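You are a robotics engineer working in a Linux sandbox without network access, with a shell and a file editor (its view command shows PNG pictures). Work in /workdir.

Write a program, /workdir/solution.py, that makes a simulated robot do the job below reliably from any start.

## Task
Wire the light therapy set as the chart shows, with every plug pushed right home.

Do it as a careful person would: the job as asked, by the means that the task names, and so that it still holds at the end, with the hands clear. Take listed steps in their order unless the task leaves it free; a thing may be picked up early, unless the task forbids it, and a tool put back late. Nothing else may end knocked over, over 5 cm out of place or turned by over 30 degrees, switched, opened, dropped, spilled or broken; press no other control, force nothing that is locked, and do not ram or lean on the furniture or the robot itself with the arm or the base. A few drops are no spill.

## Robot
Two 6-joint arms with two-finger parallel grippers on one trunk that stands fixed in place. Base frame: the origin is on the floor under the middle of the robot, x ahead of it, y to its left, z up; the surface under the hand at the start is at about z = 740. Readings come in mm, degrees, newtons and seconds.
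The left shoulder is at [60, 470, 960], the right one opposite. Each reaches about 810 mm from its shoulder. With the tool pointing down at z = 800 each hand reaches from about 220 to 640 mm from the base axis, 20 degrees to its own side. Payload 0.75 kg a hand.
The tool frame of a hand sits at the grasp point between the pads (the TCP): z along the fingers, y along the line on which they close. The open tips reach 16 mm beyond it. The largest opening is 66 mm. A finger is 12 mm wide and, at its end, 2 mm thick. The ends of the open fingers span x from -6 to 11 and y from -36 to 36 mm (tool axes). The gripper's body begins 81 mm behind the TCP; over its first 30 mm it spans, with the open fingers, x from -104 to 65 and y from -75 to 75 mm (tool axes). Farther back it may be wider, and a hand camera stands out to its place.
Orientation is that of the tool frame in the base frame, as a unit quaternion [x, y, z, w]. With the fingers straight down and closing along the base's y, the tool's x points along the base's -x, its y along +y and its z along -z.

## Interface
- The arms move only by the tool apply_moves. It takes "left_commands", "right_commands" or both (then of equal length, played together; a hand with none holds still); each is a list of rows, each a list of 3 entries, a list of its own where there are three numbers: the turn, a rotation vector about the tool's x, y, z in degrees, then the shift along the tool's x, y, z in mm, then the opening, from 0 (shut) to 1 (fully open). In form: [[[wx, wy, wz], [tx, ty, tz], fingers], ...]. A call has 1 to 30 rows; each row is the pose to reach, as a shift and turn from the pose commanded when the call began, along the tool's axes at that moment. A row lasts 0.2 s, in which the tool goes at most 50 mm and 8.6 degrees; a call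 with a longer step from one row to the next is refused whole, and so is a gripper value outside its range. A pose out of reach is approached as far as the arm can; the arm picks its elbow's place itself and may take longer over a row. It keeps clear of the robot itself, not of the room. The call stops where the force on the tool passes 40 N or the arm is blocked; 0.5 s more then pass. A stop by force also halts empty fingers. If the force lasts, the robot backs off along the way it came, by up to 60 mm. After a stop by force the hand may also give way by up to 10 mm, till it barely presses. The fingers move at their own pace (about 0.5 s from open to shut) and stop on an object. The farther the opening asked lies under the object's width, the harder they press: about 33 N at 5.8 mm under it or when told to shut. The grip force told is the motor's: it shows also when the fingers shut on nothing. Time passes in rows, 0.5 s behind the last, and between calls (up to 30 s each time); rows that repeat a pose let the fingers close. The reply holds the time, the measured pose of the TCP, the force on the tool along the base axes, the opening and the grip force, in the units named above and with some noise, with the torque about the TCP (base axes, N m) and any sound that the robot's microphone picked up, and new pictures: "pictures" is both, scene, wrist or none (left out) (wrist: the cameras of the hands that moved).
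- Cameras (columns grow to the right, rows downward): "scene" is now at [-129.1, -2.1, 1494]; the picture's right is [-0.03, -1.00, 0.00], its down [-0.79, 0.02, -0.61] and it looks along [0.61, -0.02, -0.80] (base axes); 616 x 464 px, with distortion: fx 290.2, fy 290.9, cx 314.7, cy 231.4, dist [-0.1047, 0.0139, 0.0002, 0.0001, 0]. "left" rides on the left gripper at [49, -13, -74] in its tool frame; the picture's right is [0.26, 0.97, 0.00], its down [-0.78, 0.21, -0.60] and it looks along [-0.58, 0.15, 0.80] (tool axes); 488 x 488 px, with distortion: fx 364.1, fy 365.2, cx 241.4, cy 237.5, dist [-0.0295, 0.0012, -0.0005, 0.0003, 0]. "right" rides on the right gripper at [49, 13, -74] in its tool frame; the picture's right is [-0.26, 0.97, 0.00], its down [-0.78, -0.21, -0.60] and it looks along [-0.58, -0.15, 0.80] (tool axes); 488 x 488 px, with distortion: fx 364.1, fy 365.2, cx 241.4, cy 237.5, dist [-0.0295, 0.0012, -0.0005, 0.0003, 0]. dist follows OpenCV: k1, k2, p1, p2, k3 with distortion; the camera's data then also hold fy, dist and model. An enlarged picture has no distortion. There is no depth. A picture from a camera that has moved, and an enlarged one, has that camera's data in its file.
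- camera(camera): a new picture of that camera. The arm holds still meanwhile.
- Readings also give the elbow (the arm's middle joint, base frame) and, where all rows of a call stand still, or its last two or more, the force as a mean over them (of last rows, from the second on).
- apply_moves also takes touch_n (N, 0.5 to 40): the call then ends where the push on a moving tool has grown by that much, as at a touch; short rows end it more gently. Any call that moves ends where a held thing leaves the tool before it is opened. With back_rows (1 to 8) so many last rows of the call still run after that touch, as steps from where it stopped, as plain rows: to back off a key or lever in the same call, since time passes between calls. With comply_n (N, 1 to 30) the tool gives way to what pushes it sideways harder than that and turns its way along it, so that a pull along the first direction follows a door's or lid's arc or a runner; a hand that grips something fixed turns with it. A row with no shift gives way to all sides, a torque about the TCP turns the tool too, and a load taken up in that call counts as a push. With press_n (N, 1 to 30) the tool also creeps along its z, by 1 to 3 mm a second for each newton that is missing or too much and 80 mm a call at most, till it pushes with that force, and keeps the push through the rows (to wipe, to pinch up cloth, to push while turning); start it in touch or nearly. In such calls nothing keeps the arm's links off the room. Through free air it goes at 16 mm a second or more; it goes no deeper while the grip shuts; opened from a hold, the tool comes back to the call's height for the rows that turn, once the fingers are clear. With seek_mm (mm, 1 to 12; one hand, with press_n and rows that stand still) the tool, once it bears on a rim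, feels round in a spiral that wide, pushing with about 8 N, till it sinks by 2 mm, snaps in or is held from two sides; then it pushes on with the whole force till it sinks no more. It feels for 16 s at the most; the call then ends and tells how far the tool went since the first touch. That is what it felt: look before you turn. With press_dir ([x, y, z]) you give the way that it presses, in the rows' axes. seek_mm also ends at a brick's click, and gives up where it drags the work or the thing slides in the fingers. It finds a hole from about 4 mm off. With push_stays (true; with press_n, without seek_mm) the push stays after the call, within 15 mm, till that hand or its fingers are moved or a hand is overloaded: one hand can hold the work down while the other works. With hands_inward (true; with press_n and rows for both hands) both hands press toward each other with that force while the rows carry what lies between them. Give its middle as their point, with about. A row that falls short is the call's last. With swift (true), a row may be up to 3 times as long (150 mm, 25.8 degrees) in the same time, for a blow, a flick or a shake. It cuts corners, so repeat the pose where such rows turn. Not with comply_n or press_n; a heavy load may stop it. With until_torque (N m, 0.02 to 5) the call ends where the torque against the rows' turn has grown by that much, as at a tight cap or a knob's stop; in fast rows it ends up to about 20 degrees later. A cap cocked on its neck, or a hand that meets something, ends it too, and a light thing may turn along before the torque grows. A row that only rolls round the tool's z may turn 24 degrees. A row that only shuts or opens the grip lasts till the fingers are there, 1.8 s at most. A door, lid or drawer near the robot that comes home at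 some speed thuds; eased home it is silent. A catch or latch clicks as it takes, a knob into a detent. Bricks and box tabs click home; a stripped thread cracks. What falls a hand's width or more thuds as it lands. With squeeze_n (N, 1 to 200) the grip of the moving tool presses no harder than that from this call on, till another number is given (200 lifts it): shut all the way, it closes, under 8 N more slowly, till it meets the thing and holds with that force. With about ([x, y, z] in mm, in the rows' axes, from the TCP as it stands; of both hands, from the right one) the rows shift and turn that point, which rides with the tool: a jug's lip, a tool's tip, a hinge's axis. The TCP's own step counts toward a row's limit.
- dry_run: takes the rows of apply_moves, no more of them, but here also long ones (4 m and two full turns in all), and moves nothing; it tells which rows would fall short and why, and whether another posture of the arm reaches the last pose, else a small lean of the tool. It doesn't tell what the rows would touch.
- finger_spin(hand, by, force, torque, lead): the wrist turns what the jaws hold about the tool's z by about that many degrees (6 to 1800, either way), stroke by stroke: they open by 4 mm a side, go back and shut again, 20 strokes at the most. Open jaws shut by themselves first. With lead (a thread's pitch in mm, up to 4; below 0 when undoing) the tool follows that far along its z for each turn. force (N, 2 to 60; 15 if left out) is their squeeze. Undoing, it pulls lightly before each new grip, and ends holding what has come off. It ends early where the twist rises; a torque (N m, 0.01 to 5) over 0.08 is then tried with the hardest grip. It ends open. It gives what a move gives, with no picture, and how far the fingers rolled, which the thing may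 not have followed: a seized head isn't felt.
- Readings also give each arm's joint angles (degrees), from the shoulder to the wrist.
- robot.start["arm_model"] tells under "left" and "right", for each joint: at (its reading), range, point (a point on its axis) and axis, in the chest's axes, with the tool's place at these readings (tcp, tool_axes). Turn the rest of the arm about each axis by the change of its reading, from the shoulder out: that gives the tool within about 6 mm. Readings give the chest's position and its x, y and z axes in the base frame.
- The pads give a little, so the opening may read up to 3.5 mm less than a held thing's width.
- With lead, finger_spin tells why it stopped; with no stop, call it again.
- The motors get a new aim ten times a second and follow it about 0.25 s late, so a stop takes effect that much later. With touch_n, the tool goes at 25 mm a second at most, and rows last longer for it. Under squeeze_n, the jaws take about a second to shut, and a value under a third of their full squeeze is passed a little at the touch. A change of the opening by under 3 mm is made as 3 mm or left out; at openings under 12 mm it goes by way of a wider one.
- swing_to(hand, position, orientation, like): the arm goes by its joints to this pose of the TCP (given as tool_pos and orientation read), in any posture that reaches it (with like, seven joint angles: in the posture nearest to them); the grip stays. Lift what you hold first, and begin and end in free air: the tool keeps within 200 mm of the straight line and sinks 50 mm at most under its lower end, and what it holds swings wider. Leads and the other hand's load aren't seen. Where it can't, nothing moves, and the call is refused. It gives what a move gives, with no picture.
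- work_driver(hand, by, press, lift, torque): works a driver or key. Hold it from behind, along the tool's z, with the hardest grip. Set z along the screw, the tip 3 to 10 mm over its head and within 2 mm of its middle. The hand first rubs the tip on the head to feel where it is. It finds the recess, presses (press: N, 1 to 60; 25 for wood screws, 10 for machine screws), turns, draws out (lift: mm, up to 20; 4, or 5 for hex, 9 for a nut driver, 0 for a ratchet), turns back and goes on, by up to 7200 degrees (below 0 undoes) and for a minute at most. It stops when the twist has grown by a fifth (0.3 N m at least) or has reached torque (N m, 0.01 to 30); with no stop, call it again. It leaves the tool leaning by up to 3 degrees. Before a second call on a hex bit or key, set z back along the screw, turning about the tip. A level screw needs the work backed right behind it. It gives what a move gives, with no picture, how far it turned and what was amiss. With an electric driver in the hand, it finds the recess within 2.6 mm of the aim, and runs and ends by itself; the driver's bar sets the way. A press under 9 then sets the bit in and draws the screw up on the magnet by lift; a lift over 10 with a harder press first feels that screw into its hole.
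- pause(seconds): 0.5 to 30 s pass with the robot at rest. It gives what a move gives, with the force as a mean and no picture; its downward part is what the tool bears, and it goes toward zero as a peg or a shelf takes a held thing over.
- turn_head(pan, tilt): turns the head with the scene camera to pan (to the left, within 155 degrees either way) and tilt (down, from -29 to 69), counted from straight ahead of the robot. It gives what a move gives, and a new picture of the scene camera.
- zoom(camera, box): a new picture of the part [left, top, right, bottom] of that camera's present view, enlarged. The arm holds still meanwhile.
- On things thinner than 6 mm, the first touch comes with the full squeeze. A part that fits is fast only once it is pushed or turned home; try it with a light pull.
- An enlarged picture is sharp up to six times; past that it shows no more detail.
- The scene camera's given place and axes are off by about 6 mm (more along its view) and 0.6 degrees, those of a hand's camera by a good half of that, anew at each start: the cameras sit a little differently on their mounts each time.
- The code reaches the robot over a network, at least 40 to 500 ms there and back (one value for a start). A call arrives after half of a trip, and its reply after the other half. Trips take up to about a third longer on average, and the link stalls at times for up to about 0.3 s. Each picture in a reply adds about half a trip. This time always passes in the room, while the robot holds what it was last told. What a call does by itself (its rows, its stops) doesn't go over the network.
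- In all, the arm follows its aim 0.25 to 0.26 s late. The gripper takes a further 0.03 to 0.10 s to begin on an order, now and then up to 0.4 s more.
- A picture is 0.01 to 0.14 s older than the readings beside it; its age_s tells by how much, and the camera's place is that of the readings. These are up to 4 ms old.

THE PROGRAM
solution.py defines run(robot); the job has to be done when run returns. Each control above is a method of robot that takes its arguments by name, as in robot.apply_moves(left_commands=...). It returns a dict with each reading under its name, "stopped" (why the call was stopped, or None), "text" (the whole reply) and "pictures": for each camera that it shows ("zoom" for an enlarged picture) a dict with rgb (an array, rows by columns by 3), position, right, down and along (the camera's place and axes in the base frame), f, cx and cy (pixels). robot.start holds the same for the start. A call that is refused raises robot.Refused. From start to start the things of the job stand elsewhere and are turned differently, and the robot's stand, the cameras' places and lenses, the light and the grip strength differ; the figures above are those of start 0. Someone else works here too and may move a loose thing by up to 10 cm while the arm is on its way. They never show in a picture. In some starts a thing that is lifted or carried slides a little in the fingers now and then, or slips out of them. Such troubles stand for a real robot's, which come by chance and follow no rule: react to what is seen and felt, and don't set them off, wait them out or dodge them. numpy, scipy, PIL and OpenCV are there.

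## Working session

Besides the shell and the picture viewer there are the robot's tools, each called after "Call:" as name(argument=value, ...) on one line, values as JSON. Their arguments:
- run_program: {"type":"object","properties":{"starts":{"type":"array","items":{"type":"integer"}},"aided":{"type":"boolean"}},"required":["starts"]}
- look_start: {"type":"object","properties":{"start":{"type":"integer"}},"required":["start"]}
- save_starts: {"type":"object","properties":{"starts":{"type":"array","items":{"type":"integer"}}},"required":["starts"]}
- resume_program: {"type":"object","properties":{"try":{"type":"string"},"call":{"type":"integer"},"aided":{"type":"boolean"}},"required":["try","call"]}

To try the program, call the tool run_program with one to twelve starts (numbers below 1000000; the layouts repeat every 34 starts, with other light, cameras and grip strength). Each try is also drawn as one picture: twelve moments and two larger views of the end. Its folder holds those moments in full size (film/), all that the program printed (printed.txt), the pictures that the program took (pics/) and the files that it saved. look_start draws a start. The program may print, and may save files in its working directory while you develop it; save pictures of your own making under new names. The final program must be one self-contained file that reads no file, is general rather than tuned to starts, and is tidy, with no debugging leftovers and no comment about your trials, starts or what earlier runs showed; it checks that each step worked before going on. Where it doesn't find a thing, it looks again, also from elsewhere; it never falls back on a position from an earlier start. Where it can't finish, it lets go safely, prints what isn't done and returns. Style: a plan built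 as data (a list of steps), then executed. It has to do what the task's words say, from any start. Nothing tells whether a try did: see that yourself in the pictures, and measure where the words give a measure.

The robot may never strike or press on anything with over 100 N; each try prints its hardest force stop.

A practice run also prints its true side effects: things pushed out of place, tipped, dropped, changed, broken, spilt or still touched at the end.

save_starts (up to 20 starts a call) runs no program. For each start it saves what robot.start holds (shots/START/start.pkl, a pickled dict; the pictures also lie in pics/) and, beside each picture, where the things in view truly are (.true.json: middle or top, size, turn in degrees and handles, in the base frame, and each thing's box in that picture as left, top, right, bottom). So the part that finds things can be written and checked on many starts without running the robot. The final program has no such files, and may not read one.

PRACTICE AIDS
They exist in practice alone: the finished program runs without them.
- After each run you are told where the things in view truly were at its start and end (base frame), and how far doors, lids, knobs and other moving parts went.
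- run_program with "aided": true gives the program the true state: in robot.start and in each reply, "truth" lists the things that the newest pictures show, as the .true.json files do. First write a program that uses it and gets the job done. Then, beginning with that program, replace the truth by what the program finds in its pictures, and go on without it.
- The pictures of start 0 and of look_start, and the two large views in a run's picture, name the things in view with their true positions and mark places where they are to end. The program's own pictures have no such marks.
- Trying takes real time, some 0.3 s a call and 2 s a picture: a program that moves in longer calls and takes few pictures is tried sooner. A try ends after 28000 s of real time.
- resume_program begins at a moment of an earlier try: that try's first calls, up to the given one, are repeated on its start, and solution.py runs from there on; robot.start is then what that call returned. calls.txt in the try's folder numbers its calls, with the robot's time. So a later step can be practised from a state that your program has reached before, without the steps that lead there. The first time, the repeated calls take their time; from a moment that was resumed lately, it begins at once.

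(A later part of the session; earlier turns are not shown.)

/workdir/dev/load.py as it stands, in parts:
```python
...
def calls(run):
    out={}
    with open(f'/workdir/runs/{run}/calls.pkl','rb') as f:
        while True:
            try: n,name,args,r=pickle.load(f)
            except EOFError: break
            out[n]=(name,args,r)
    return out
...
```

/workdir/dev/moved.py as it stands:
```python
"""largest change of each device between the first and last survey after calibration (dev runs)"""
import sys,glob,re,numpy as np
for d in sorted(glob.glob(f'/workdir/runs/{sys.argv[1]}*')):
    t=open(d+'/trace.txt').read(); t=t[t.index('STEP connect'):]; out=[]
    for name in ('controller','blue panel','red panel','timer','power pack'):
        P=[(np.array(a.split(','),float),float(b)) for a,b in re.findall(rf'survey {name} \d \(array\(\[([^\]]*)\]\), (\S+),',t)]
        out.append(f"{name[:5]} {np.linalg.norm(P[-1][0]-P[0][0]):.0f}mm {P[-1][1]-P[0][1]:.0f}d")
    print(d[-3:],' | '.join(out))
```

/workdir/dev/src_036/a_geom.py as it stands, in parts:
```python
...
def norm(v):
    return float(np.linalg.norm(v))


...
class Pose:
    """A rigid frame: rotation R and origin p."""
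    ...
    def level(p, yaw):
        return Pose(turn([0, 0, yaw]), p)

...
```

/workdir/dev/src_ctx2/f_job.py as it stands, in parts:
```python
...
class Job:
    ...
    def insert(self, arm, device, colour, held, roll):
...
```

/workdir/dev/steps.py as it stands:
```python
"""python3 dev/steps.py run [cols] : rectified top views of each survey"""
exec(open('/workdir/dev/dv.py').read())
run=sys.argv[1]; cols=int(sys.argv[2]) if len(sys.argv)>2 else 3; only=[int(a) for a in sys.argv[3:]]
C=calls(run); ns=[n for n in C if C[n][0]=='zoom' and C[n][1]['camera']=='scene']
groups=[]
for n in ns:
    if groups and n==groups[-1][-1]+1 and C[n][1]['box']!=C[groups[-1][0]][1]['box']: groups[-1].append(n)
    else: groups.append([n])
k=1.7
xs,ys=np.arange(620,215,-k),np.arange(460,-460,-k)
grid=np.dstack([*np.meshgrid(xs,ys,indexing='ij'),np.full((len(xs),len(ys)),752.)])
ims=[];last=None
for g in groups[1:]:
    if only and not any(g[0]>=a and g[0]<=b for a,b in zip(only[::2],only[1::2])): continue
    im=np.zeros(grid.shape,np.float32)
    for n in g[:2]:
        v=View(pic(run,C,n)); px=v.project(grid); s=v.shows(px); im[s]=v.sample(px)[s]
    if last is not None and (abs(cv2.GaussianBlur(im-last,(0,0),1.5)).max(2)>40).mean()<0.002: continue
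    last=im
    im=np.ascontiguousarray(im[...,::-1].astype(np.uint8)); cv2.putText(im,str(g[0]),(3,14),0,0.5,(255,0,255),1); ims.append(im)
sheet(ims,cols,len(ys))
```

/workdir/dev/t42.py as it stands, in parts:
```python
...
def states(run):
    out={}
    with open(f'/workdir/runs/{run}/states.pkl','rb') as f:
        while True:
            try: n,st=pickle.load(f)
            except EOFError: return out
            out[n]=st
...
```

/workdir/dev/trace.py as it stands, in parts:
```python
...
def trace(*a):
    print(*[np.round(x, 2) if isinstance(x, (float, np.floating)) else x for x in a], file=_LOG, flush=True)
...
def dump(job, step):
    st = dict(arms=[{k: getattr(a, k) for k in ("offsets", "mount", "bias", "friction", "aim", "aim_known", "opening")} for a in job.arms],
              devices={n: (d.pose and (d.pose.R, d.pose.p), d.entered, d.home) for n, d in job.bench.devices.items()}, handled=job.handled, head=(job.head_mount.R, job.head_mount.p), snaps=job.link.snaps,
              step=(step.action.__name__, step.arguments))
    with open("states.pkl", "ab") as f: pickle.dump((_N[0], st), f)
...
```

Call:
run_program(starts=[294,292,293,286,297,304,305,276,278,289,296,328])

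```text
start 294: the program ran to its end; ended at 1088 s after 610 calls; force stops 0; side effects: none; picture: runs/038_start294/film.png
truly, at the start (base frame, mm): red lead middle [306.0, 182.0, 752.0]; red plug middle [293.0, 38.0, 756.0], turned -53.0 degrees; red plug middle [335.0, 40.0, 756.0], turned -3.0 degrees; yellow lead middle [327.0, -205.0, 752.0]; yellow plug middle [299.0, -70.0, 756.0], turned -172.0 degrees; yellow plug middle [341.0, -68.0, 756.0], turned -163.0 degrees; black lead middle [390.0, 187.0, 752.0]; black plug middle [376.0, 52.0, 756.0], turned -27.0 degrees; black plug middle [418.0, 55.0, 756.0], turned -89.0 degrees; blue lead middle [411.0, -200.0, 752.0]; blue plug middle [383.0, -58.0, 756.0], turned -2.0 degrees; blue plug middle [424.0, -55.0, 756.0], turned -170.0 degrees; lead board middle [359.0, -9.0, 744.0], turned -87.0 degrees; blue light panel middle [572.0, 175.0, 813.0], turned -59.0 degrees; light controller middle [590.0, -50.0, 782.0], turned -90.0 degrees; power pack middle [596.0, 310.0, 771.0], turned -89.0 degrees
truly, at the end (base frame, mm): red lead middle [396.0, -200.0, 759.0]; red plug middle [547.0, -259.0, 770.0], turned 83.0 degrees; red plug middle [526.0, -128.0, 770.0], turned -89.0 degrees; yellow lead middle [477.0, -248.0, 759.0]; yellow plug middle [518.0, -76.0, 770.0], turned -91.0 degrees; yellow plug middle [540.0, -399.0, 770.0], turned -84.0 degrees; black lead middle [411.0, 170.0, 756.0]; black plug middle [516.0, 28.0, 770.0], turned -87.0 degrees; black plug middle [532.0, 309.0, 770.0], turned -88.0 degrees; blue lead middle [395.0, 40.0, 757.0]; blue plug middle [532.0, 152.0, 770.0], turned 121.0 degrees; blue plug middle [526.0, -24.0, 770.0], turned -91.0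 degrees; session timer middle [594.0, -393.0, 782.0], turned -84.0 degrees; power pack middle [596.0, 310.0, 771.0], turned -89.0 degrees; red light panel middle [593.0, -265.0, 813.0], turned -97.0 degrees
All eight plugs are home.

start 292: the program ran to its end; ended at 1993 s after 1202 calls; force stops 0; side effects: none; picture: runs/038_start292/film.png
truly, at the start (base frame, mm): red lead middle [316.0, 232.0, 752.0]; red plug middle [300.0, 88.0, 756.0], turned -54.0 degrees; red plug middle [342.0, 89.0, 756.0], turned -4.0 degrees; yellow lead middle [330.0, -155.0, 752.0]; yellow plug middle [304.0, -20.0, 756.0], turned -173.0 degrees; yellow plug middle [346.0, -19.0, 756.0], turned -164.0 degrees; black lead middle [400.0, 236.0, 752.0]; black plug middle [383.0, 101.0, 756.0], turned -28.0 degrees; black plug middle [425.0, 103.0, 756.0], turned -90.0 degrees; blue lead middle [413.0, -152.0, 752.0]; blue plug middle [388.0, -9.0, 756.0], turned -3.0 degrees; blue plug middle [429.0, -8.0, 756.0], turned -171.0 degrees; lead board middle [365.0, 40.0, 744.0], turned -88.0 degrees; blue light panel middle [578.0, 222.0, 813.0], turned -85.0 degrees; light controller middle [585.0, 16.0, 782.0], turned -82.0 degrees
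truly, at the end (base frame, mm): red lead middle [392.0, -206.0, 758.0]; red plug middle [546.0, -211.0, 770.0], turned 94.0 degrees; red plug middle [504.0, -106.0, 770.0], turned 118.0 degrees; yellow lead middle [498.0, -198.0, 754.0]; yellow plug middle [477.0, -61.0, 770.0], turned -70.0 degrees; yellow plug middle [563.0, -324.0, 770.0], turned -107.0 degrees; black lead middle [426.0, 192.0, 756.0]; black plug middle [434.0, 35.0, 770.0], turned -63.0 degrees; black plug middle [587.0, 348.0, 770.0], turned -58.0 degrees; blue lead middle [413.0, 36.0, 765.0]; blue plug middle [532.0, 210.0, 770.0], turned 104.0 degrees; blue plug middle [464.0, -10.0, 770.0], turned 114.0 degrees
All eight plugs are home.

start 293: the program ran to its end; ended at 1181 s after 639 calls; force stops 0; side effects: none; picture: runs/038_start293/film.png
truly, at the start (base frame, mm): red lead middle [311.0, 211.0, 752.0]; red plug middle [297.0, 67.0, 756.0], turned -53.0 degrees; red plug middle [339.0, 69.0, 756.0], turned -3.0 degrees; yellow lead middle [331.0, -176.0, 752.0]; yellow plug middle [303.0, -41.0, 756.0], turned -172.0 degrees; yellow plug middle [345.0, -39.0, 756.0], turned -163.0 degrees; black lead middle [395.0, 216.0, 752.0]; black plug middle [381.0, 81.0, 756.0], turned -27.0 degrees; black plug middle [423.0, 84.0, 756.0], turned -89.0 degrees; blue lead middle [415.0, -171.0, 752.0]; blue plug middle [387.0, -29.0, 756.0], turned -2.0 degrees; blue plug middle [428.0, -27.0, 756.0], turned -170.0 degrees; lead board middle [363.0, 20.0, 744.0], turned -87.0 degrees; red light panel middle [567.0, -193.0, 813.0], turned -84.0 degrees; light controller middle [584.0, 18.0, 782.0], turned -79.0 degrees; session timer middle [585.0, -347.0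, 782.0], turned -110.0 degrees
truly, at the end (base frame, mm): red lead middle [389.0, -147.0, 757.0]; red plug middle [520.0, -198.0, 770.0], turned 91.0 degrees; red plug middle [536.0, -70.0, 770.0], turned -79.0 degrees; yellow lead middle [487.0, -183.0, 755.0]; yellow plug middle [518.0, -21.0, 770.0], turned -82.0 degrees; yellow plug middle [534.0, -329.0, 770.0], turned -112.0 degrees; black lead middle [408.0, 222.0, 756.0]; black plug middle [497.0, 82.0, 770.0], turned -77.0 degrees; black plug middle [538.0, 369.0, 770.0], turned -74.0 degrees; blue lead middle [403.0, 92.0, 758.0]; blue plug middle [555.0, 210.0, 770.0], turned 106.0 degrees; blue plug middle [516.0, 32.0, 770.0], turned -80.0 degrees; session timer middle [585.0, -348.0, 782.0], turned -110.0 degrees; power pack middle [601.0, 383.0, 771.0], turned -78.0 degrees
All eight plugs are home.

start 286: the program ran to its end; ended at 2553 s after 1180 calls; force stops 0; side effects: none; picture: runs/038_start286/film.png
truly, at the start (base frame, mm): red lead middle [314.0, 169.0, 752.0]; red plug middle [295.0, 25.0, 756.0], turned -55.0 degrees; red plug middle [337.0, 25.0, 756.0], turned -5.0 degrees; yellow lead middle [320.0, -219.0, 752.0]; yellow plug middle [297.0, -84.0, 756.0], turned -174.0 degrees; yellow plug middle [339.0, -83.0, 756.0], turned -165.0 degrees; black lead middle [398.0, 170.0, 752.0]; black plug middle [379.0, 36.0, 756.0], turned -29.0 degrees; black plug middle [421.0, 37.0, 756.0], turned -91.0 degrees; blue lead middle [404.0, -217.0, 752.0]; blue plug middle [381.0, -74.0, 756.0], turned -5.0 degrees; blue plug middle [423.0, -73.0, 756.0], turned -172.0 degrees; lead board middle [359.0, -24.0, 744.0], turned -89.0 degrees; red light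 panel middle [584.0, -202.0, 813.0], turned -86.0 degrees; light controller middle [569.0, -6.0, 782.0], turned -93.0 degrees; blue light panel middle [562.0, 199.0, 813.0], turned -78.0 degrees
truly, at the end (base frame, mm): red lead middle [352.0, -177.0, 755.0]; red plug middle [537.0, -214.0, 770.0], turned 99.0 degrees; red plug middle [350.0, 12.0, 757.0], turned -8.0 degrees; yellow lead middle [413.0, -233.0, 762.0]; yellow plug middle [472.0, -92.0, 777.0], turned 89.0 degrees; yellow plug middle [572.0, -341.0, 770.0], turned -105.0 degrees; black lead middle [386.0, 127.0, 765.0]; black plug middle [434.0, 6.0, 777.0], turned 131.0 degrees; black plug middle [500.0, 324.0, 770.0], turned -70.0 degrees; blue lead middle [365.0, 48.0, 761.0]; blue plug middle [516.0, 189.0, 770.0], turned 105.0 degrees; blue plug middle [462.0, -40.0, 776.0], turned 26.0 degrees; power pack middle [562.0, 344.0, 771.0], turned -73.0 degrees; blue light panel middle [562.0, 199.0, 813.0], turned -78.0 degrees
Not done: red plug home in the controller (the controller can't be found)

start 297: the program ran to its end; ended at 1029 s after 578 calls; force stops 0; side effects: none; picture: runs/038_start297/film.png
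truly, at the start (base frame, mm): red lead middle [323.0, 244.0, 752.0]; red plug middle [302.0, 100.0, 756.0], turned -76.0 degrees; red plug middle [344.0, 100.0, 756.0], turned -6.0 degrees; yellow lead middle [323.0, -144.0, 752.0]; yellow plug middle [302.0, -8.0, 756.0], turned -174.0 degrees; yellow plug middle [344.0, -8.0, 756.0], turned -167.0 degrees; black lead middle [407.0, 244.0, 752.0]; black plug middle [386.0, 110.0, 756.0], turned -31.0 degrees; black plug middle [428.0, 110.0, 756.0], turned -110.0 degrees; blue lead middle [407.0, -144.0, 752.0]; blue plug middle [386.0, 0.0, 756.0], turned -5.0 degrees; blue plug middle [428.0, 0.0, 756.0], turned -172.0 degrees; lead board middle [365.0, 50.0, 744.0], turned -90.0 degrees; blue light panel middle [560.0, 270.0, 813.0], turned -63.0 degrees; light controller middle [577.0, 60.0, 782.0], turned -76.0 degrees; red light panel middle [571.0, -146.0, 813.0], turned -85.0 degrees
truly, at the end (base frame, mm): red lead middle [389.0, -99.0, 757.0]; red plug middle [525.0, -149.0, 770.0], turned 93.0 degrees; red plug middle [534.0, -31.0, 770.0], turned -79.0 degrees; yellow lead middle [485.0, -165.0, 756.0]; yellow plug middle [514.0, 17.0, 770.0], turned -78.0 degrees; yellow plug middle [521.0, -316.0, 770.0], turned 88.0 degrees; black lead middle [399.0, 252.0, 756.0]; black plug middle [486.0, 118.0, 770.0], turned -73.0 degrees; black plug middle [533.0, 393.0, 770.0], turned -69.0 degrees; blue lead middle [379.0, 135.0, 757.0]; blue plug middle [517.0, 247.0, 770.0], turned 118.0 degrees; blue plug middle [509.0, 70.0, 770.0], turned -77.0 degrees; blue light panel middle [558.0, 268.0, 813.0], turned -63.0 degrees; session timer middle [575.0, -320.0, 782.0], turned -94.0 degrees; power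 pack middle [594.0, 413.0, 771.0], turned -71.0 degrees
All eight plugs are home.

start 304: the program ran to its end; ended at 1080 s after 601 calls; force stops 0; side effects: none; picture: runs/038_start304/film.png
truly, at the start (base frame, mm): red lead middle [322.0, 101.0, 752.0]; red plug middle [302.0, -43.0, 756.0], turned -55.0 degrees; red plug middle [343.0, -42.0, 756.0], turned -5.0 degrees; yellow lead middle [324.0, -286.0, 752.0]; yellow plug middle [302.0, -151.0, 756.0], turned -174.0 degrees; yellow plug middle [344.0, -150.0, 756.0], turned -166.0 degrees; black lead middle [406.0, 102.0, 752.0]; black plug middle [386.0, -32.0, 756.0], turned -30.0 degrees; black plug middle [428.0, -31.0, 756.0], turned -92.0 degrees; blue lead middle [408.0, -286.0, 752.0]; blue plug middle [386.0, -142.0, 756.0], turned -5.0 degrees; blue plug middle [428.0, -142.0, 756.0], turned -172.0 degrees; lead board middle [365.0, -92.0, 744.0], turned -90.0 degrees; red light panel middle [593.0, -302.0, 813.0], turned -96.0 degrees; light controller middle [590.0, -100.0, 782.0], turned -90.0 degrees; blue light panel middle [562.0, 116.0, 813.0], turned -82.0 degrees
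truly, at the end (base frame, mm): red lead middle [396.0, -243.0, 757.0]; red plug middle [547.0, -298.0, 770.0], turned -93.0 degrees; red plug middle [526.0, -178.0, 770.0], turned -92.0 degrees; yellow lead middle [483.0, -287.0, 761.0]; yellow plug middle [518.0, -126.0, 770.0], turned -90.0 degrees; yellow plug middle [548.0, -440.0, 770.0], turned -97.0 degrees; black lead middle [396.0, 116.0, 758.0]; black plug middle [516.0, -22.0, 769.0], turned 86.0 degrees; black plug middle [506.0, 252.0, 770.0], turned 100.0 degrees; blue lead middle [451.0, -61.0, 764.0]; blue plug middle [516.0, 110.0, 770.0], turned 99.0 degrees; blue plug middle [526.0, -74.0, 770.0], turned -91.0 degrees; power pack middle [566.0, 275.0, 771.0], turned -69.0 degrees; lead board middle [376.0, -102.0, 744.0], turned -91.0 degrees; red light panel middle [593.0, -302.0, 813.0], turned -96.0 degrees
All eight plugs are home.

start 305: the program ran to its end; ended at 1046 s after 586 calls; force stops 0; side effects: none; picture: runs/038_start305/film.png
truly, at the start (base frame, mm): red lead middle [340.0, 205.0, 752.0]; red plug middle [308.0, 63.0, 756.0], turned -60.0 degrees; red plug middle [349.0, 60.0, 756.0], turned -10.0 degrees; yellow lead middle [309.0, -182.0, 752.0]; yellow plug middle [299.0, -45.0, 756.0], turned -179.0 degrees; yellow plug middle [341.0, -48.0, 756.0], turned -171.0 degrees; black lead middle [424.0, 198.0, 752.0]; black plug middle [392.0, 67.0, 756.0], turned -35.0 degrees; black plug middle [434.0, 63.0, 756.0], turned -97.0 degrees; blue lead middle [393.0, -188.0, 752.0]; blue plug middle [384.0, -43.0, 756.0], turned -10.0 degrees; blue plug middle [425.0, -47.0, 756.0], turned -177.0 degrees; lead board middle [367.0, 8.0, 744.0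], turned -95.0 degrees; red light panel middle [588.0, -186.0, 813.0], turned -111.0 degrees; light controller middle [573.0, 13.0, 782.0], turned -86.0 degrees; blue light panel middle [592.0, 206.0, 813.0], turned -77.0 degrees
truly, at the end (base frame, mm): red lead middle [393.0, -132.0, 756.0]; red plug middle [544.0, -169.0, 770.0], turned 68.0 degrees; red plug middle [514.0, -70.0, 770.0], turned -85.0 degrees; yellow lead middle [482.0, -185.0, 755.0]; yellow plug middle [502.0, -19.0, 770.0], turned -86.0 degrees; yellow plug middle [569.0, -340.0, 770.0], turned -91.0 degrees; black lead middle [403.0, 229.0, 755.0]; black plug middle [493.0, 86.0, 770.0], turned -80.0 degrees; black plug middle [536.0, 368.0, 770.0], turned -54.0 degrees; blue lead middle [447.0, 36.0, 764.0]; blue plug middle [546.0, 196.0, 770.0], turned 104.0 degrees; blue plug middle [507.0, 34.0, 770.0], turned -87.0 degrees
All eight plugs are home.

start 276: the program ran to its end; ended at 1397 s after 876 calls; force stops 0; side effects: none; picture: runs/038_start276/film.png
truly, at the start (base frame, mm): red lead middle [318.0, 282.0, 752.0]; red plug middle [296.0, 138.0, 756.0], turned -56.0 degrees; red plug middle [337.0, 138.0, 756.0], turned -6.0 degrees; yellow lead middle [314.0, -106.0, 752.0]; yellow plug middle [294.0, 30.0, 756.0], turned -175.0 degrees; yellow plug middle [336.0, 30.0, 756.0], turned -167.0 degrees; black lead middle [402.0, 281.0, 752.0]; black plug middle [380.0, 147.0, 756.0], turned -31.0 degrees; black plug middle [422.0, 147.0, 756.0], turned -93.0 degrees; blue lead middle [398.0, -107.0, 752.0]; blue plug middle [379.0, 37.0, 756.0], turned -6.0 degrees; blue plug middle [420.0, 37.0, 756.0], turned -173.0 degrees; lead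 board middle [358.0, 87.0, 744.0], turned -91.0 degrees; blue light panel middle [599.0, 250.0, 813.0], turned -99.0 degrees; red light panel middle [567.0, -134.0, 813.0], turned -102.0 degrees; light controller middle [586.0, 55.0, 782.0], turned -89.0 degrees
truly, at the end (base frame, mm): red lead middle [381.0, -71.0, 758.0]; red plug middle [522.0, -125.0, 770.0], turned 78.0 degrees; red plug middle [524.0, -24.0, 770.0], turned 88.0 degrees; yellow lead middle [488.0, -128.0, 753.0]; yellow plug middle [515.0, 28.0, 770.0], turned 92.0 degrees; yellow plug middle [535.0, -273.0, 770.0], turned 108.0 degrees; black lead middle [432.0, 276.0, 756.0]; black plug middle [511.0, 133.0, 770.0], turned -83.0 degrees; black plug middle [575.0, 411.0, 770.0], turned -66.0 degrees; blue lead middle [432.0, 144.0, 769.0]; blue plug middle [553.0, 258.0, 770.0], turned 82.0 degrees; blue plug middle [522.0, 80.0, 770.0], turned 91.0 degrees; lead board middle [358.0, 87.0, 744.0], turned -91.0 degrees; session timer middle [589.0, -285.0, 782.0], turned -102.0 degrees
All eight plugs are home.

start 278: the program ran to its end; ended at 1105 s after 613 calls; force stops 0; side effects: none; picture: runs/038_start278/film.png
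truly, at the start (base frame, mm): red lead middle [324.0, 145.0, 752.0]; red plug middle [298.0, 2.0, 756.0], turned -57.0 degrees; red plug middle [340.0, 1.0, 756.0], turned -8.0 degrees; yellow lead middle [312.0, -242.0, 752.0]; yellow plug middle [295.0, -106.0, 756.0], turned -176.0 degrees; yellow plug middle [337.0, -107.0, 756.0], turned -168.0 degrees; black lead middle [408.0, 143.0, 752.0]; black plug middle [383.0, 10.0, 756.0], turned -32.0 degrees; black plug middle [425.0, 9.0, 756.0], turned -94.0 degrees; blue lead middle [396.0, -245.0, 752.0]; blue plug middle [379.0, -100.0, 756.0], turned -7.0 degrees; blue plug middle [421.0, -102.0, 756.0], turned -174.0 degrees; lead board middle [360.0, -50.0, 744.0], turned -92.0 degrees; blue light panel middle [564.0, 150.0, 813.0], turned -95.0 degrees; red light panel middle [575.0, -251.0, 813.0], turned -93.0 degrees; light controller middle [579.0, -52.0, 782.0], turned -89.0 degrees
truly, at the end (base frame, mm): red lead middle [383.0, -202.0, 756.0]; red plug middle [529.0, -249.0, 770.0], turned -93.0 degrees; red plug middle [516.0, -131.0, 770.0], turned 91.0 degrees; yellow lead middle [483.0, -257.0, 759.0]; yellow plug middle [507.0, -80.0, 770.0], turned -96.0 degrees; yellow plug middle [566.0, -403.0, 770.0], turned -110.0 degrees; black lead middle [416.0, 163.0, 756.0]; black plug middle [503.0, 25.0, 770.0], turned -85.0 degrees; black plug middle [559.0, 284.0, 770.0], turned -82.0 degrees; blue lead middle [380.0, 66.0, 756.0]; blue plug middle [517.0, 154.0, 770.0], turned 86.0 degrees; blue plug middle [514.0, -27.0, 770.0], turned -90.0 degrees; red light panel middle [575.0, -251.0, 813.0], turned -93.0 degrees
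All eight plugs are home.

start 289: the program ran to its end; ended at 1115 s after 591 calls; force stops 0; side effects: none; picture: runs/038_start289/film.png
truly, at the start (base frame, mm): red lead middle [332.0, 206.0, 752.0]; red plug middle [304.0, 63.0, 756.0], turned -58.0 degrees; red plug middle [346.0, 61.0, 756.0], turned -8.0 degrees; yellow lead middle [315.0, -181.0, 752.0]; yellow plug middle [300.0, -45.0, 756.0], turned -177.0 degrees; yellow plug middle [342.0, -47.0, 756.0], turned -168.0 degrees; black lead middle [416.0, 203.0, 752.0]; black plug middle [389.0, 70.0, 756.0], turned -33.0 degrees; black plug middle [431.0, 68.0, 756.0], turned -95.0 degrees; blue lead middle [399.0, -185.0, 752.0]; blue plug middle [384.0, -40.0, 756.0], turned -8.0 degrees; blue plug middle [426.0, -42.0, 756.0], turned -175.0 degrees; lead board middle [365.0, 11.0, 744.0], turned -92.0 degrees; blue light panel middle [564.0, 213.0, 813.0], turned -88.0 degrees; red light panel middle [579.0, -195.0, 813.0], turned -69.0 degrees; light controller middle [582.0, 14.0, 782.0], turned -82.0 degrees
truly, at the end (base frame, mm): red lead middle [398.0, -169.0, 757.0]; red plug middle [536.0, -212.0, 770.0], turned 106.0 degrees; red plug middle [529.0, -72.0, 770.0], turned -83.0 degrees; yellow lead middle [501.0, -195.0, 757.0]; yellow plug middle [514.0, -22.0, 770.0], turned -84.0 degrees; yellow plug middle [555.0, -344.0, 770.0], turned -93.0 degrees; black lead middle [429.0, 225.0, 756.0]; black plug middle [497.0, 82.0, 770.0], turned -79.0 degrees; black plug middle [577.0, 356.0, 770.0], turned -73.0 degrees; blue lead middle [456.0, 40.0, 766.0]; blue plug middle [517.0, 212.0, 770.0], turned 93.0 degrees; blue plug middle [515.0, 31.0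, 770.0], turned -83.0 degrees; blue light panel middle [564.0, 213.0, 813.0], turned -88.0 degrees; session timer middle [610.0, -344.0, 782.0], turned -90.0 degrees
All eight plugs are home.

start 296: the program ran to its end; ended at 931 s after 590 calls; force stops 0; side effects: none; picture: runs/038_start296/film.png
truly, at the start (base frame, mm): red lead middle [322.0, 214.0, 752.0]; red plug middle [297.0, 70.0, 756.0], turned -57.0 degrees; red plug middle [339.0, 69.0, 756.0], turned -7.0 degrees; yellow lead middle [312.0, -174.0, 752.0]; yellow plug middle [294.0, -38.0, 756.0], turned -176.0 degrees; yellow plug middle [336.0, -39.0, 756.0], turned -168.0 degrees; black lead middle [406.0, 212.0, 752.0]; black plug middle [381.0, 78.0, 756.0], turned -32.0 degrees; black plug middle [423.0, 77.0, 756.0], turned -94.0 degrees; blue lead middle [395.0, -176.0, 752.0]; blue plug middle [378.0, -32.0, 756.0], turned -7.0 degrees; blue plug middle [420.0, -33.0, 756.0], turned -174.0 degrees; lead board middle [358.0, 19.0, 744.0], turned -91.0 degrees; light controller middle [582.0, 5.0, 782.0], turned -84.0 degrees
truly, at the end (base frame, mm): red lead middle [411.0, -152.0, 760.0]; red plug middle [567.0, -208.0, 770.0], turned 64.0 degrees; red plug middle [527.0, -79.0, 770.0], turned 98.0 degrees; yellow lead middle [473.0, -209.0, 760.0]; yellow plug middle [513.0, -29.0, 770.0], turned -84.0 degrees; yellow plug middle [530.0, -368.0, 770.0], turned -88.0 degrees; black lead middle [385.0, 188.0, 756.0]; black plug middle [499.0, 75.0, 770.0], turned -81.0 degrees; black plug middle [505.0, 325.0, 770.0], turned 93.0 degrees; blue lead middle [408.0, 119.0, 758.0]; blue plug middle [569.0, 201.0, 770.0], turned 99.0 degrees; blue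 plug middle [515.0, 24.0, 770.0], turned 97.0 degrees; power pack middle [563.0, 352.0, 771.0], turned -65.0 degrees; session timer middle [585.0, -366.0, 782.0], turned -87.0 degrees
All eight plugs are home.

start 328: the program ran to its end; ended at 1037 s after 596 calls; force stops 0; side effects: none; picture: runs/038_start328/film.png
truly, at the start (base frame, mm): red lead middle [306.0, 182.0, 752.0]; red plug middle [293.0, 38.0, 756.0], turned -53.0 degrees; red plug middle [335.0, 40.0, 756.0], turned -3.0 degrees; yellow lead middle [327.0, -205.0, 752.0]; yellow plug middle [299.0, -70.0, 756.0], turned -172.0 degrees; yellow plug middle [341.0, -68.0, 756.0], turned -163.0 degrees; black lead middle [390.0, 187.0, 752.0]; black plug middle [376.0, 52.0, 756.0], turned -27.0 degrees; black plug middle [418.0, 55.0, 756.0], turned -89.0 degrees; blue lead middle [411.0, -200.0, 752.0]; blue plug middle [383.0, -58.0, 756.0], turned -2.0 degrees; blue plug middle [424.0, -55.0, 756.0], turned -170.0 degrees; lead board middle [359.0, -9.0, 744.0], turned -87.0 degrees; red light panel middle [593.0, -265.0, 813.0], turned -97.0 degrees; light controller middle [590.0, -50.0, 782.0], turned -90.0 degrees; blue light panel middle [572.0, 175.0, 813.0], turned -59.0 degrees
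truly, at the end (base frame, mm): red lead middle [397.0, -203.0, 757.0]; red plug middle [547.0, -259.0, 770.0], turned 82.0 degrees; red plug middle [526.0, -128.0, 770.0], turned -90.0 degrees; yellow lead middle [488.0, -248.0, 756.0]; yellow plug middle [518.0, -76.0, 770.0], turned -92.0 degrees; yellow plug middle [540.0, -399.0, 770.0], turned -85.0 degrees; black lead middle [411.0, 170.0, 756.0]; black plug middle [516.0, 28.0, 770.0], turned -87.0 degrees; black plug middle [532.0, 308.0, 770.0], turned -86.0 degrees; blue lead middle [395.0, 46.0, 757.0]; blue plug middle [532.0, 152.0, 770.0], turned 121.0 degrees; blue plug middle [526.0, -24.0, 770.0], turned -91.0 degrees; session timer middle [594.0, -393.0, 782.0], turned -84.0 degrees; power pack middle [596.0, 310.0, 771.0], turned -89.0 degrees; red light panel middle [593.0, -265.0, 813.0], turned -97.0 degrees
All eight plugs are home.
```

```bash
cd /workdir; cp -r src dev/src_038; python3 dev/moved.py 038; python3 dev/summ.py 038 | sed 's/had to be lifted off the red plug fi/LIFT/g; s/a cord holds the red plug back/HELD/g; s/| All eight plugs are home.//' | cut -c5-900; python3 dev/steps.py 038_start292 3 430 1300
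```

```text
276 contr 0mm 0d | blue  0mm 0d | red p 1mm 0d | timer 1mm -0d | power 0mm 0d
278 contr 0mm 0d | blue  0mm -0d | red p 0mm 0d | timer 3mm -2d | power 0mm -0d
286 contr 67mm 23d | blue  0mm -0d | red p 9mm 5d | timer 1mm -0d | power 4mm 3d
289 contr 0mm 0d | blue  0mm -0d | red p 0mm 0d | timer 0mm -0d | power 0mm 0d
292 contr 63mm 15d | blue  7mm 6d | red p 0mm 0d | timer 4mm -2d | power 3mm -1d
293 contr 0mm 0d | blue  1mm -0d | red p 0mm 0d | timer 0mm 0d | power 0mm 0d
294 contr 0mm 0d | blue  0mm -0d | red p 0mm 0d | timer 2mm -1d | power 0mm 0d
296 contr 0mm 0d | blue  1mm -0d | red p 0mm 0d | timer 0mm -0d | power 0mm 0d
297 contr 0mm -0d | blue  2mm 0d | red p 0mm 0d | timer 0mm -0d | power 2mm 1d
304 contr 0mm 0d | blue  0mm -0d | red p 0mm 0d | timer 0mm 0d | power 0mm 0d
305 contr 0mm 0d | blue  0mm 0d | red p 0mm 0d | timer 0mm 0d | power 0mm -0d
328 contr 0mm 0d | blue  0mm 0d | red p 0mm 0d | timer 1mm -0d | power 0mm 0d
start276 1394.2 875 bla>p bla>c f blu>b blu>c yel>c f yel>t f red>r [552:HELD] HAUL [588:the blue cord LIFT] HAUL [613:the blue cord LIFT] HAUL [636:the blue cord LIFT] HAUL [683:the blue cord LIFT] HAUL [728:the blue cord LIFT] HAUL [773:the blue cord LIFT] red>c 
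start278 1101.5 612 bla>p bla>c f blu>b blu>c yel>c yel>t f red>r red>c 
start286 2549.0 1179 bla>p bla>c f blu>b blu>c yel>c [375:a cord holds the yellow plug back] yel>t f red>r [556:HELD] [585:the controller can't be found]++++++++++++++++++++++ | Not done: red plug home in the controller (the controller can't be found)
start289 1111.6 590 bla>p bla>c f blu>b blu>c yel>c yel>t f red>r red>c 
start292 1989.3 1201 bla>p bla>c f blu>b blu>c yel>c yel>t f [427:HELD] f red>r [543:HELD] [578:unseen] HAUL [587:the blue cord LIFT] HAUL [610:the blue cord LIFT] HAUL [633:the blue cord LIFT] HAUL [658:the blue cord LIFT] HAUL {#723 apply_moves stopped in row 4 (left hand): the held thing left the tool; the commanded pose is now the mea} [703:the left arm did not get where it was sent] HAUL [726:the blue cord LIFT] [771:lost-socket] [813:HELD] HAUL [869:the blue cord LIFT] HAUL [914:the blue cord LIFT] HAUL [937:the blue cord LIFT] [960:lost-socket] [999:HELD] HAUL [1030:the blue cord LIFT] HAUL [1086:the blue cord LIFT] red>c 
start293 1177.6 638 bla>p bla>c f blu>b blu>c yel>c yel>t f red>r f red>c 
start294 1084.5 609 bla>p bla>c f blu>b blu>c yel>c yel>t f red>r red>c 
start296 928.5 589 bla>p bla>c f blu>b blu>c yel>c yel>t f red>r red>c 
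start297 1025.5 577 bla>p bla>c f blu>b blu>c yel>c yel>t f red>r red>c 
start304 1076.8 600 bla>p f bla>c f blu>b blu>c yel>c yel>t f red>r red>c 
start305 1042.7 585 bla>p bla>c f blu>b blu>c yel>c yel>t f red>r red>c 
start328 1034.0 595 bla>p bla>c f blu>b blu>c yel>c yel>t f red>r red>c 
```

View /workdir/dev/m.png

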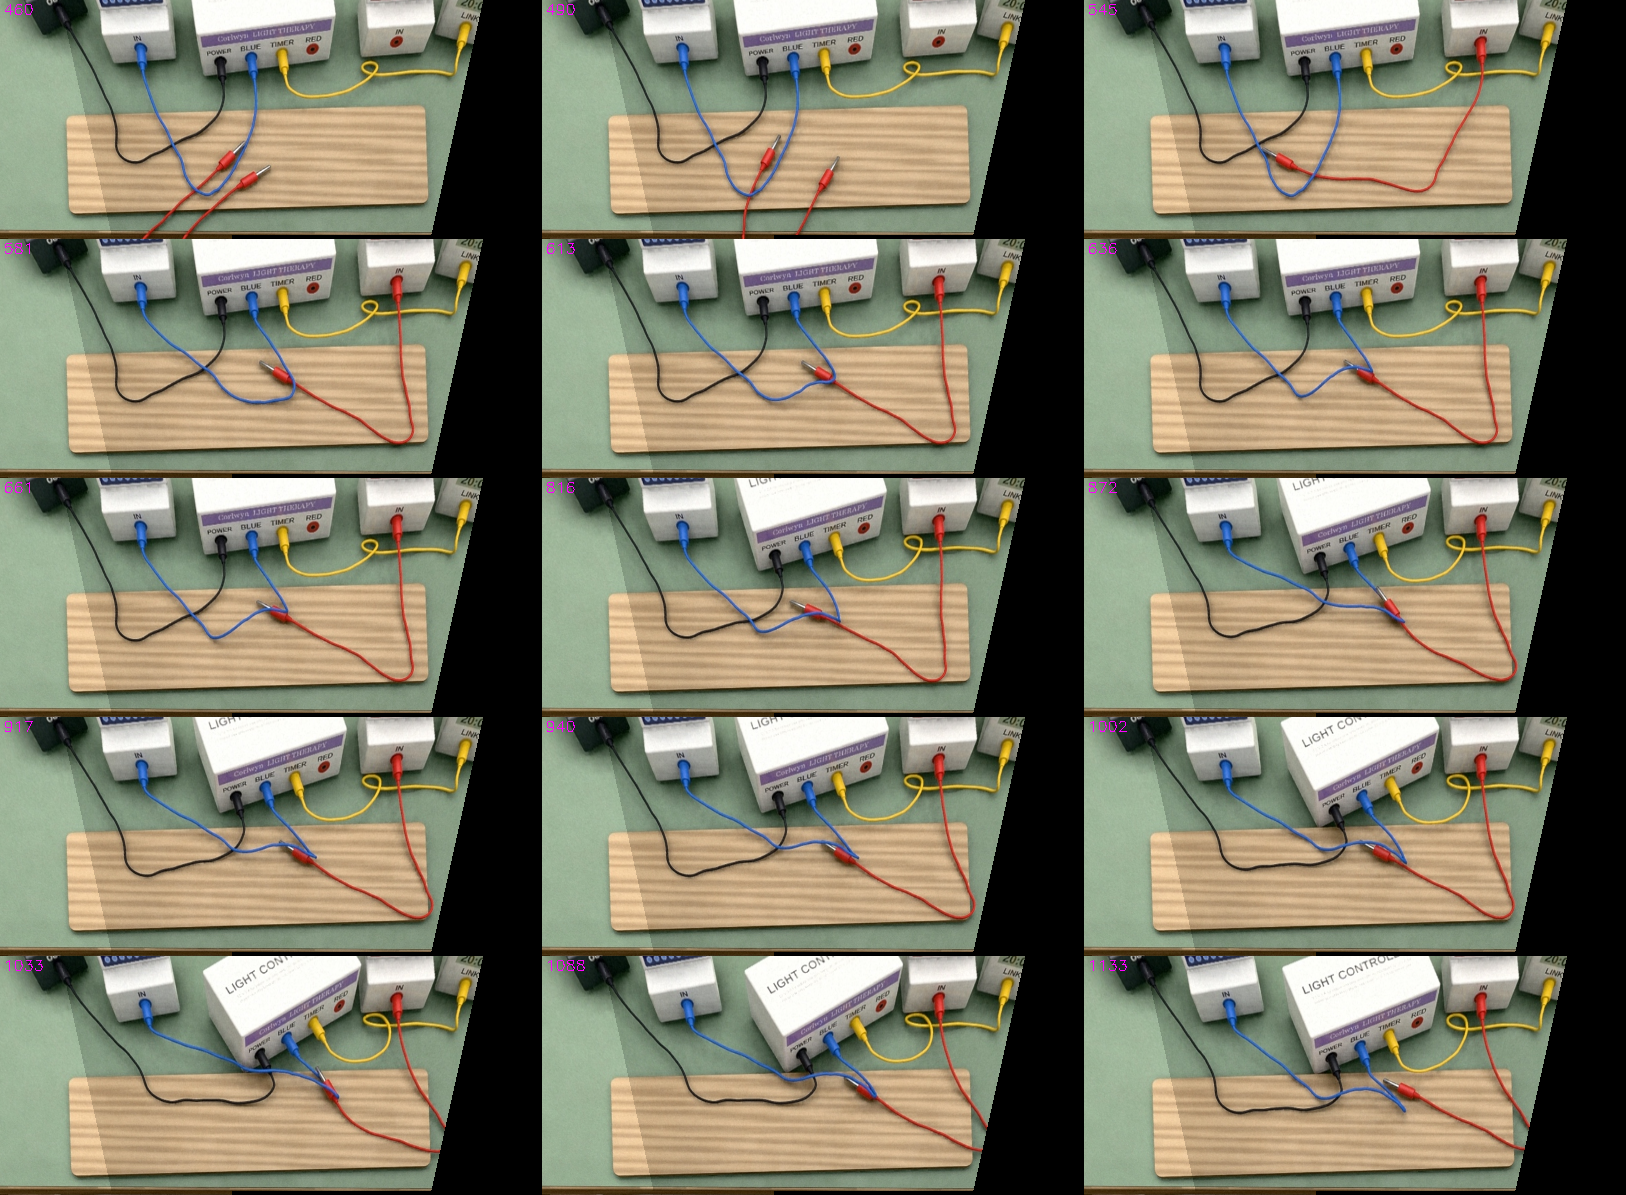

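```bash
cd /workdir; for s in 286:556 292:427 292:543 276:552; do d=runs/038_start${s%:*}; echo "== $s"; sed -n "/near.) ${s#*:} /,/SETBACK/p" $d/trace.txt | grep -E "^hover|^close|^shut|^lift|^carry|^way|^ferry|\[s0" | cut -c1-120; done
```

```text
== 286:556
way 1.2 right 25 -8 [397.92  72.3  756.5 ] 80.24 least 0.88
hover [0.98, 0.86, 0.96, 0.98] [0.94, 0.75, 0.92, 0.94] [398.22  74.73 755.93] [ 2.44  0.12 -0.57 -0.    0.12  0.26]
close 0.95 [397.74  73.63 757.37] [-1.16  0.3   1.44 -0.   -0.12  0.07]
  [s0566]
shut 13.4 [ 1.1  -0.    0.53]
lift [-0. -0.  0.]
carry 1 [393.23  34.72 806.27] [1.18 0.04 1.84]
carry 2 [394.12  17.81 807.83] [ 1.79 -1.31  2.15]
carry 3 [395.01   0.91 809.39] [ 1.47 -1.28  1.56]
carry 4 [395.89 -16.   810.95] [ 1.75 -2.84  1.7 ]
carry 5 [396.78 -32.9  812.51] [ 1.8  -9.81 -0.79]
carry 6 [397.67 -49.8  814.06] [  6.1  -16.97  -2.68]
== 292:427
way inf right 30 -16 [303.41  86.07 756.5 ] -88.93 least 1.41
ferry left [303.41  86.07 756.5 ] -88.93 20 [345.  -20.  756.5] 0.0
hover [0.79, 0.64, 0.89, 0.79] [0.69, 0.55, 0.84, 0.69] [306.08  81.53 755.76] [ 4.59  2.58 -0.74 -0.    0.02  0.74]
close 0.76 [305.97  83.14 757.54] [-1.62 -0.06  1.78 -0.    0.32  0.07]
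  [s0435]
shut 13.9 [ 3.55 -0.   -0.09]
lift [-0.  0.  0.]
carry 1 [307.82  93.97 806.87] [-1.85 -0.03  0.38]
carry 2 [309.06  86.84 806.93] [-0.8   0.14 -0.35]
carry 3 [310.29  79.72 807.  ] [-0.4  -0.25  0.46]
carry 4 [311.53  72.6  807.06] [-0.64 -0.6  -0.07]
carry 5 [312.77  65.47 807.13] [-2.32 -1.27 -0.3 ]
carry 6 [314.01  58.35 807.19] [-3.56 -3.74 -0.02]
carry 7 [315.25  51.23 807.26] [-6.65 -4.75  0.48]
carry 8 [316.48  44.11 807.32] [-9.39 -7.14  0.74]
carry 9 [317.72  36.98 807.39] [-12.08  -9.26   0.65]
== 292:543
way 2.43 right 35 0 [365.95 133.6  756.5 ] 59.96 least 1.82
hover [0.98, 0.88, 0.85, 0.98] [0.93, 0.81, 0.78, 0.93] [366.44 134.99 756.8 ] [ 1.44  0.26  0.3   0.   -0.38  1.06]
close 0.97 [365.63 134.44 757.68] [-0.87  0.45  0.89 -0.    0.16 -0.01]
  [s0553]
shut 13.7 [ 0.74 -0.   -0.22]
lift [-21.8  -39.37  -0.3 ]
carry 1 [342.68  59.05 807.65] [-1.17  2.23  2.14]
carry 2 [352.79  43.21 808.45] [-1.08  2.12  0.99]
carry 3 [362.9   27.38 809.25] [0.2  1.7  1.11]
carry 4 [373.01  11.55 810.04] [-0.29  0.94  0.23]
carry 5 [383.11  -4.29 810.84] [0.07 0.7  0.27]
carry 6 [393.22 -20.12 811.63] [0.19 0.92 0.61]
carry 7 [403.33 -35.95 812.43] [ 1.03 -0.16  0.93]
carry 8 [413.44 -51.78 813.23] [ 0.47 -3.34 -0.27]
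carry 9 [423.55 -67.62 814.02] [  2.84 -10.33  -3.1 ]
carry 10 [433.65 -83.45 814.82] [  8.31 -20.43  -4.24]
== 276:552
way 4.66 left 35 -16 [370.07 182.02 756.5 ] 61.51 least 2.53
hover [0.92, 0.62, 0.85, 0.95] [0.86, 0.62, 0.8, 0.88] [369.   184.94 755.53] [ 2.05  2.33 -0.96 -0.    0.36  0.68]
close 0.92 [368.01 183.22 756.9 ] [-1.99  0.08  1.36 -0.    0.06  0.01]
  [s0562]
shut 13.4 [ 0.33 -0.    0.63]
lift [-20.99 -39.8    0.28]
carry 1 [343.56 110.81 807.37] [ 2.33 -0.64  1.06]
carry 2 [350.56  97.49 808.17] [ 0.74 -1.01  0.9 ]
carry 3 [357.57  84.18 808.96] [ 0.45 -0.23  1.19]
carry 4 [364.58  70.86 809.75] [-0.34 -0.82  2.56]
carry 5 [371.58  57.55 810.55] [-0.01 -0.43  2.18]
carry 6 [378.59  44.23 811.34] [-1.16 -1.4   1.5 ]
carry 7 [385.6   30.92 812.13] [-1.01 -1.44 -0.08]
carry 8 [392.6   17.6  812.92] [-4.32 -4.92  3.07]
carry 9 [399.61   4.29 813.72] [-3.56 -5.01  0.41]
carry 10 [406.62  -9.03 814.51] [-7.44 -9.22  5.83]
carry 11 [413.63 -22.34 815.3 ] [-11.36 -14.48   7.75]
```

```bash
cd /workdir
cat dev/t42.py | head -30; cat > dev/t80.py <<'EOF'
"""top views at the first round of the second red plug"""
import sys,glob; sys.path.insert(0,'/workdir/dev')
from t42 import *
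out=[]
for run in sorted(os.path.basename(r) for p in sys.argv[1:] for r in glob.glob(f'/workdir/runs/{p}*')):
    C=calls(run); S=states(run); t=open(f'runs/{run}/trace.txt').read()
    for m in re.finditer(r"STEP connect \('([\w ]+)', '(\w+)', '\w+'\) (\d+) (.*?)(?=STEP)",t,re.S):
        n=int(m[3]); body=m[4]; st=S[n]
        w=re.findall(r'^(?:way|ferry) .*?\[([^\]]*)\] (\S+)',body,re.M)
        if not w: continue
        plug=Pose.level(np.array(w[-1][0].split(),float),float(w[-1][1]))
        zs=[k for k in C if k>n and C[k][0]=='zoom' and C[k][1]['camera']=='scene'][:3]
        what=(re.findall(r'SETBACK (.*)',body) or ['ok'])[0]
        dev=max([norm(np.array(re.findall(r'\[([^\]]*)\]',x)[1].split(),float)[:2]) for x in body.split('\n') if x.startswith('carry')],default=0)
        out.append(dict(run=run,n=n,dev=m[1],colour=m[2],R=plug.R,p=plug.p,pics=[{**C[k][2]['pictures']['zoom'],'n':k} for k in zs],head=st['head'],devices=st['devices'],what=what,pull=dev,ferry='\nferry' in body))
pickle.dump(out,open('dev/picks.pkl','wb')); print(len(out))
EOF
python3 dev/t80.py 028 031 032 036 038
```

```text
"""collect inspect cases: (run, view call, device, colour, entered, home, corrected scene guess)"""
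import sys; sys.path.insert(0,'/workdir/dev')
from dv import *
def states(run):
    out={}
    with open(f'/workdir/runs/{run}/states.pkl','rb') as f:
        while True:
            try: n,st=pickle.load(f)
            except EOFError: return out
            out[n]=st
def setup(run):
    C=calls(run); link=FakeLink(int(run.split('start')[1])%34); arms=[Arm(link,n) for n in SIDE]
    x=pickle.load(open(f'/workdir/dev/cal/{run}.pkl','rb'))
    for arm,p in zip(arms,x[:24].reshape(2,12)): arm.offsets,arm.mount=p[:6],p[6:]
    return C,{a.name:a for a in arms},Pose.small(x[24:30])
def scene_views(run,C,n,hm):
    z=[k for k in range(1,n) if C[k][0]=='zoom' and C[k][1]['camera']=='scene'][-3:]
    vs=[View(pic(run,C,k)) for k in z]
    for v in vs: v.camera=v.camera*hm
    return z[-1],vs
if __name__=='__main__':
  for run in sys.argv[1:]:
    C,A,hm=setup(run); S=states(run); bench=Bench(); cases=[]; lastz=None
    L=open(f'runs/{run}/trace.txt').read().split('\n'); n=0; seen=set()
    for i,l in enumerate(L):
        if l.startswith('STEP'):
            n=int(l.split()[-2]); arg=re.findall(r"'([\w ]+)'",l); st=S[n]
            for k,d in bench.devices.items(): d.entered,d.home=set(st['devices'][k][1]),set(st['devices'][k][2])
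        m=re.match(r'\s+leads (\d+)',l)
        if m: n=int(m[1])
678
```

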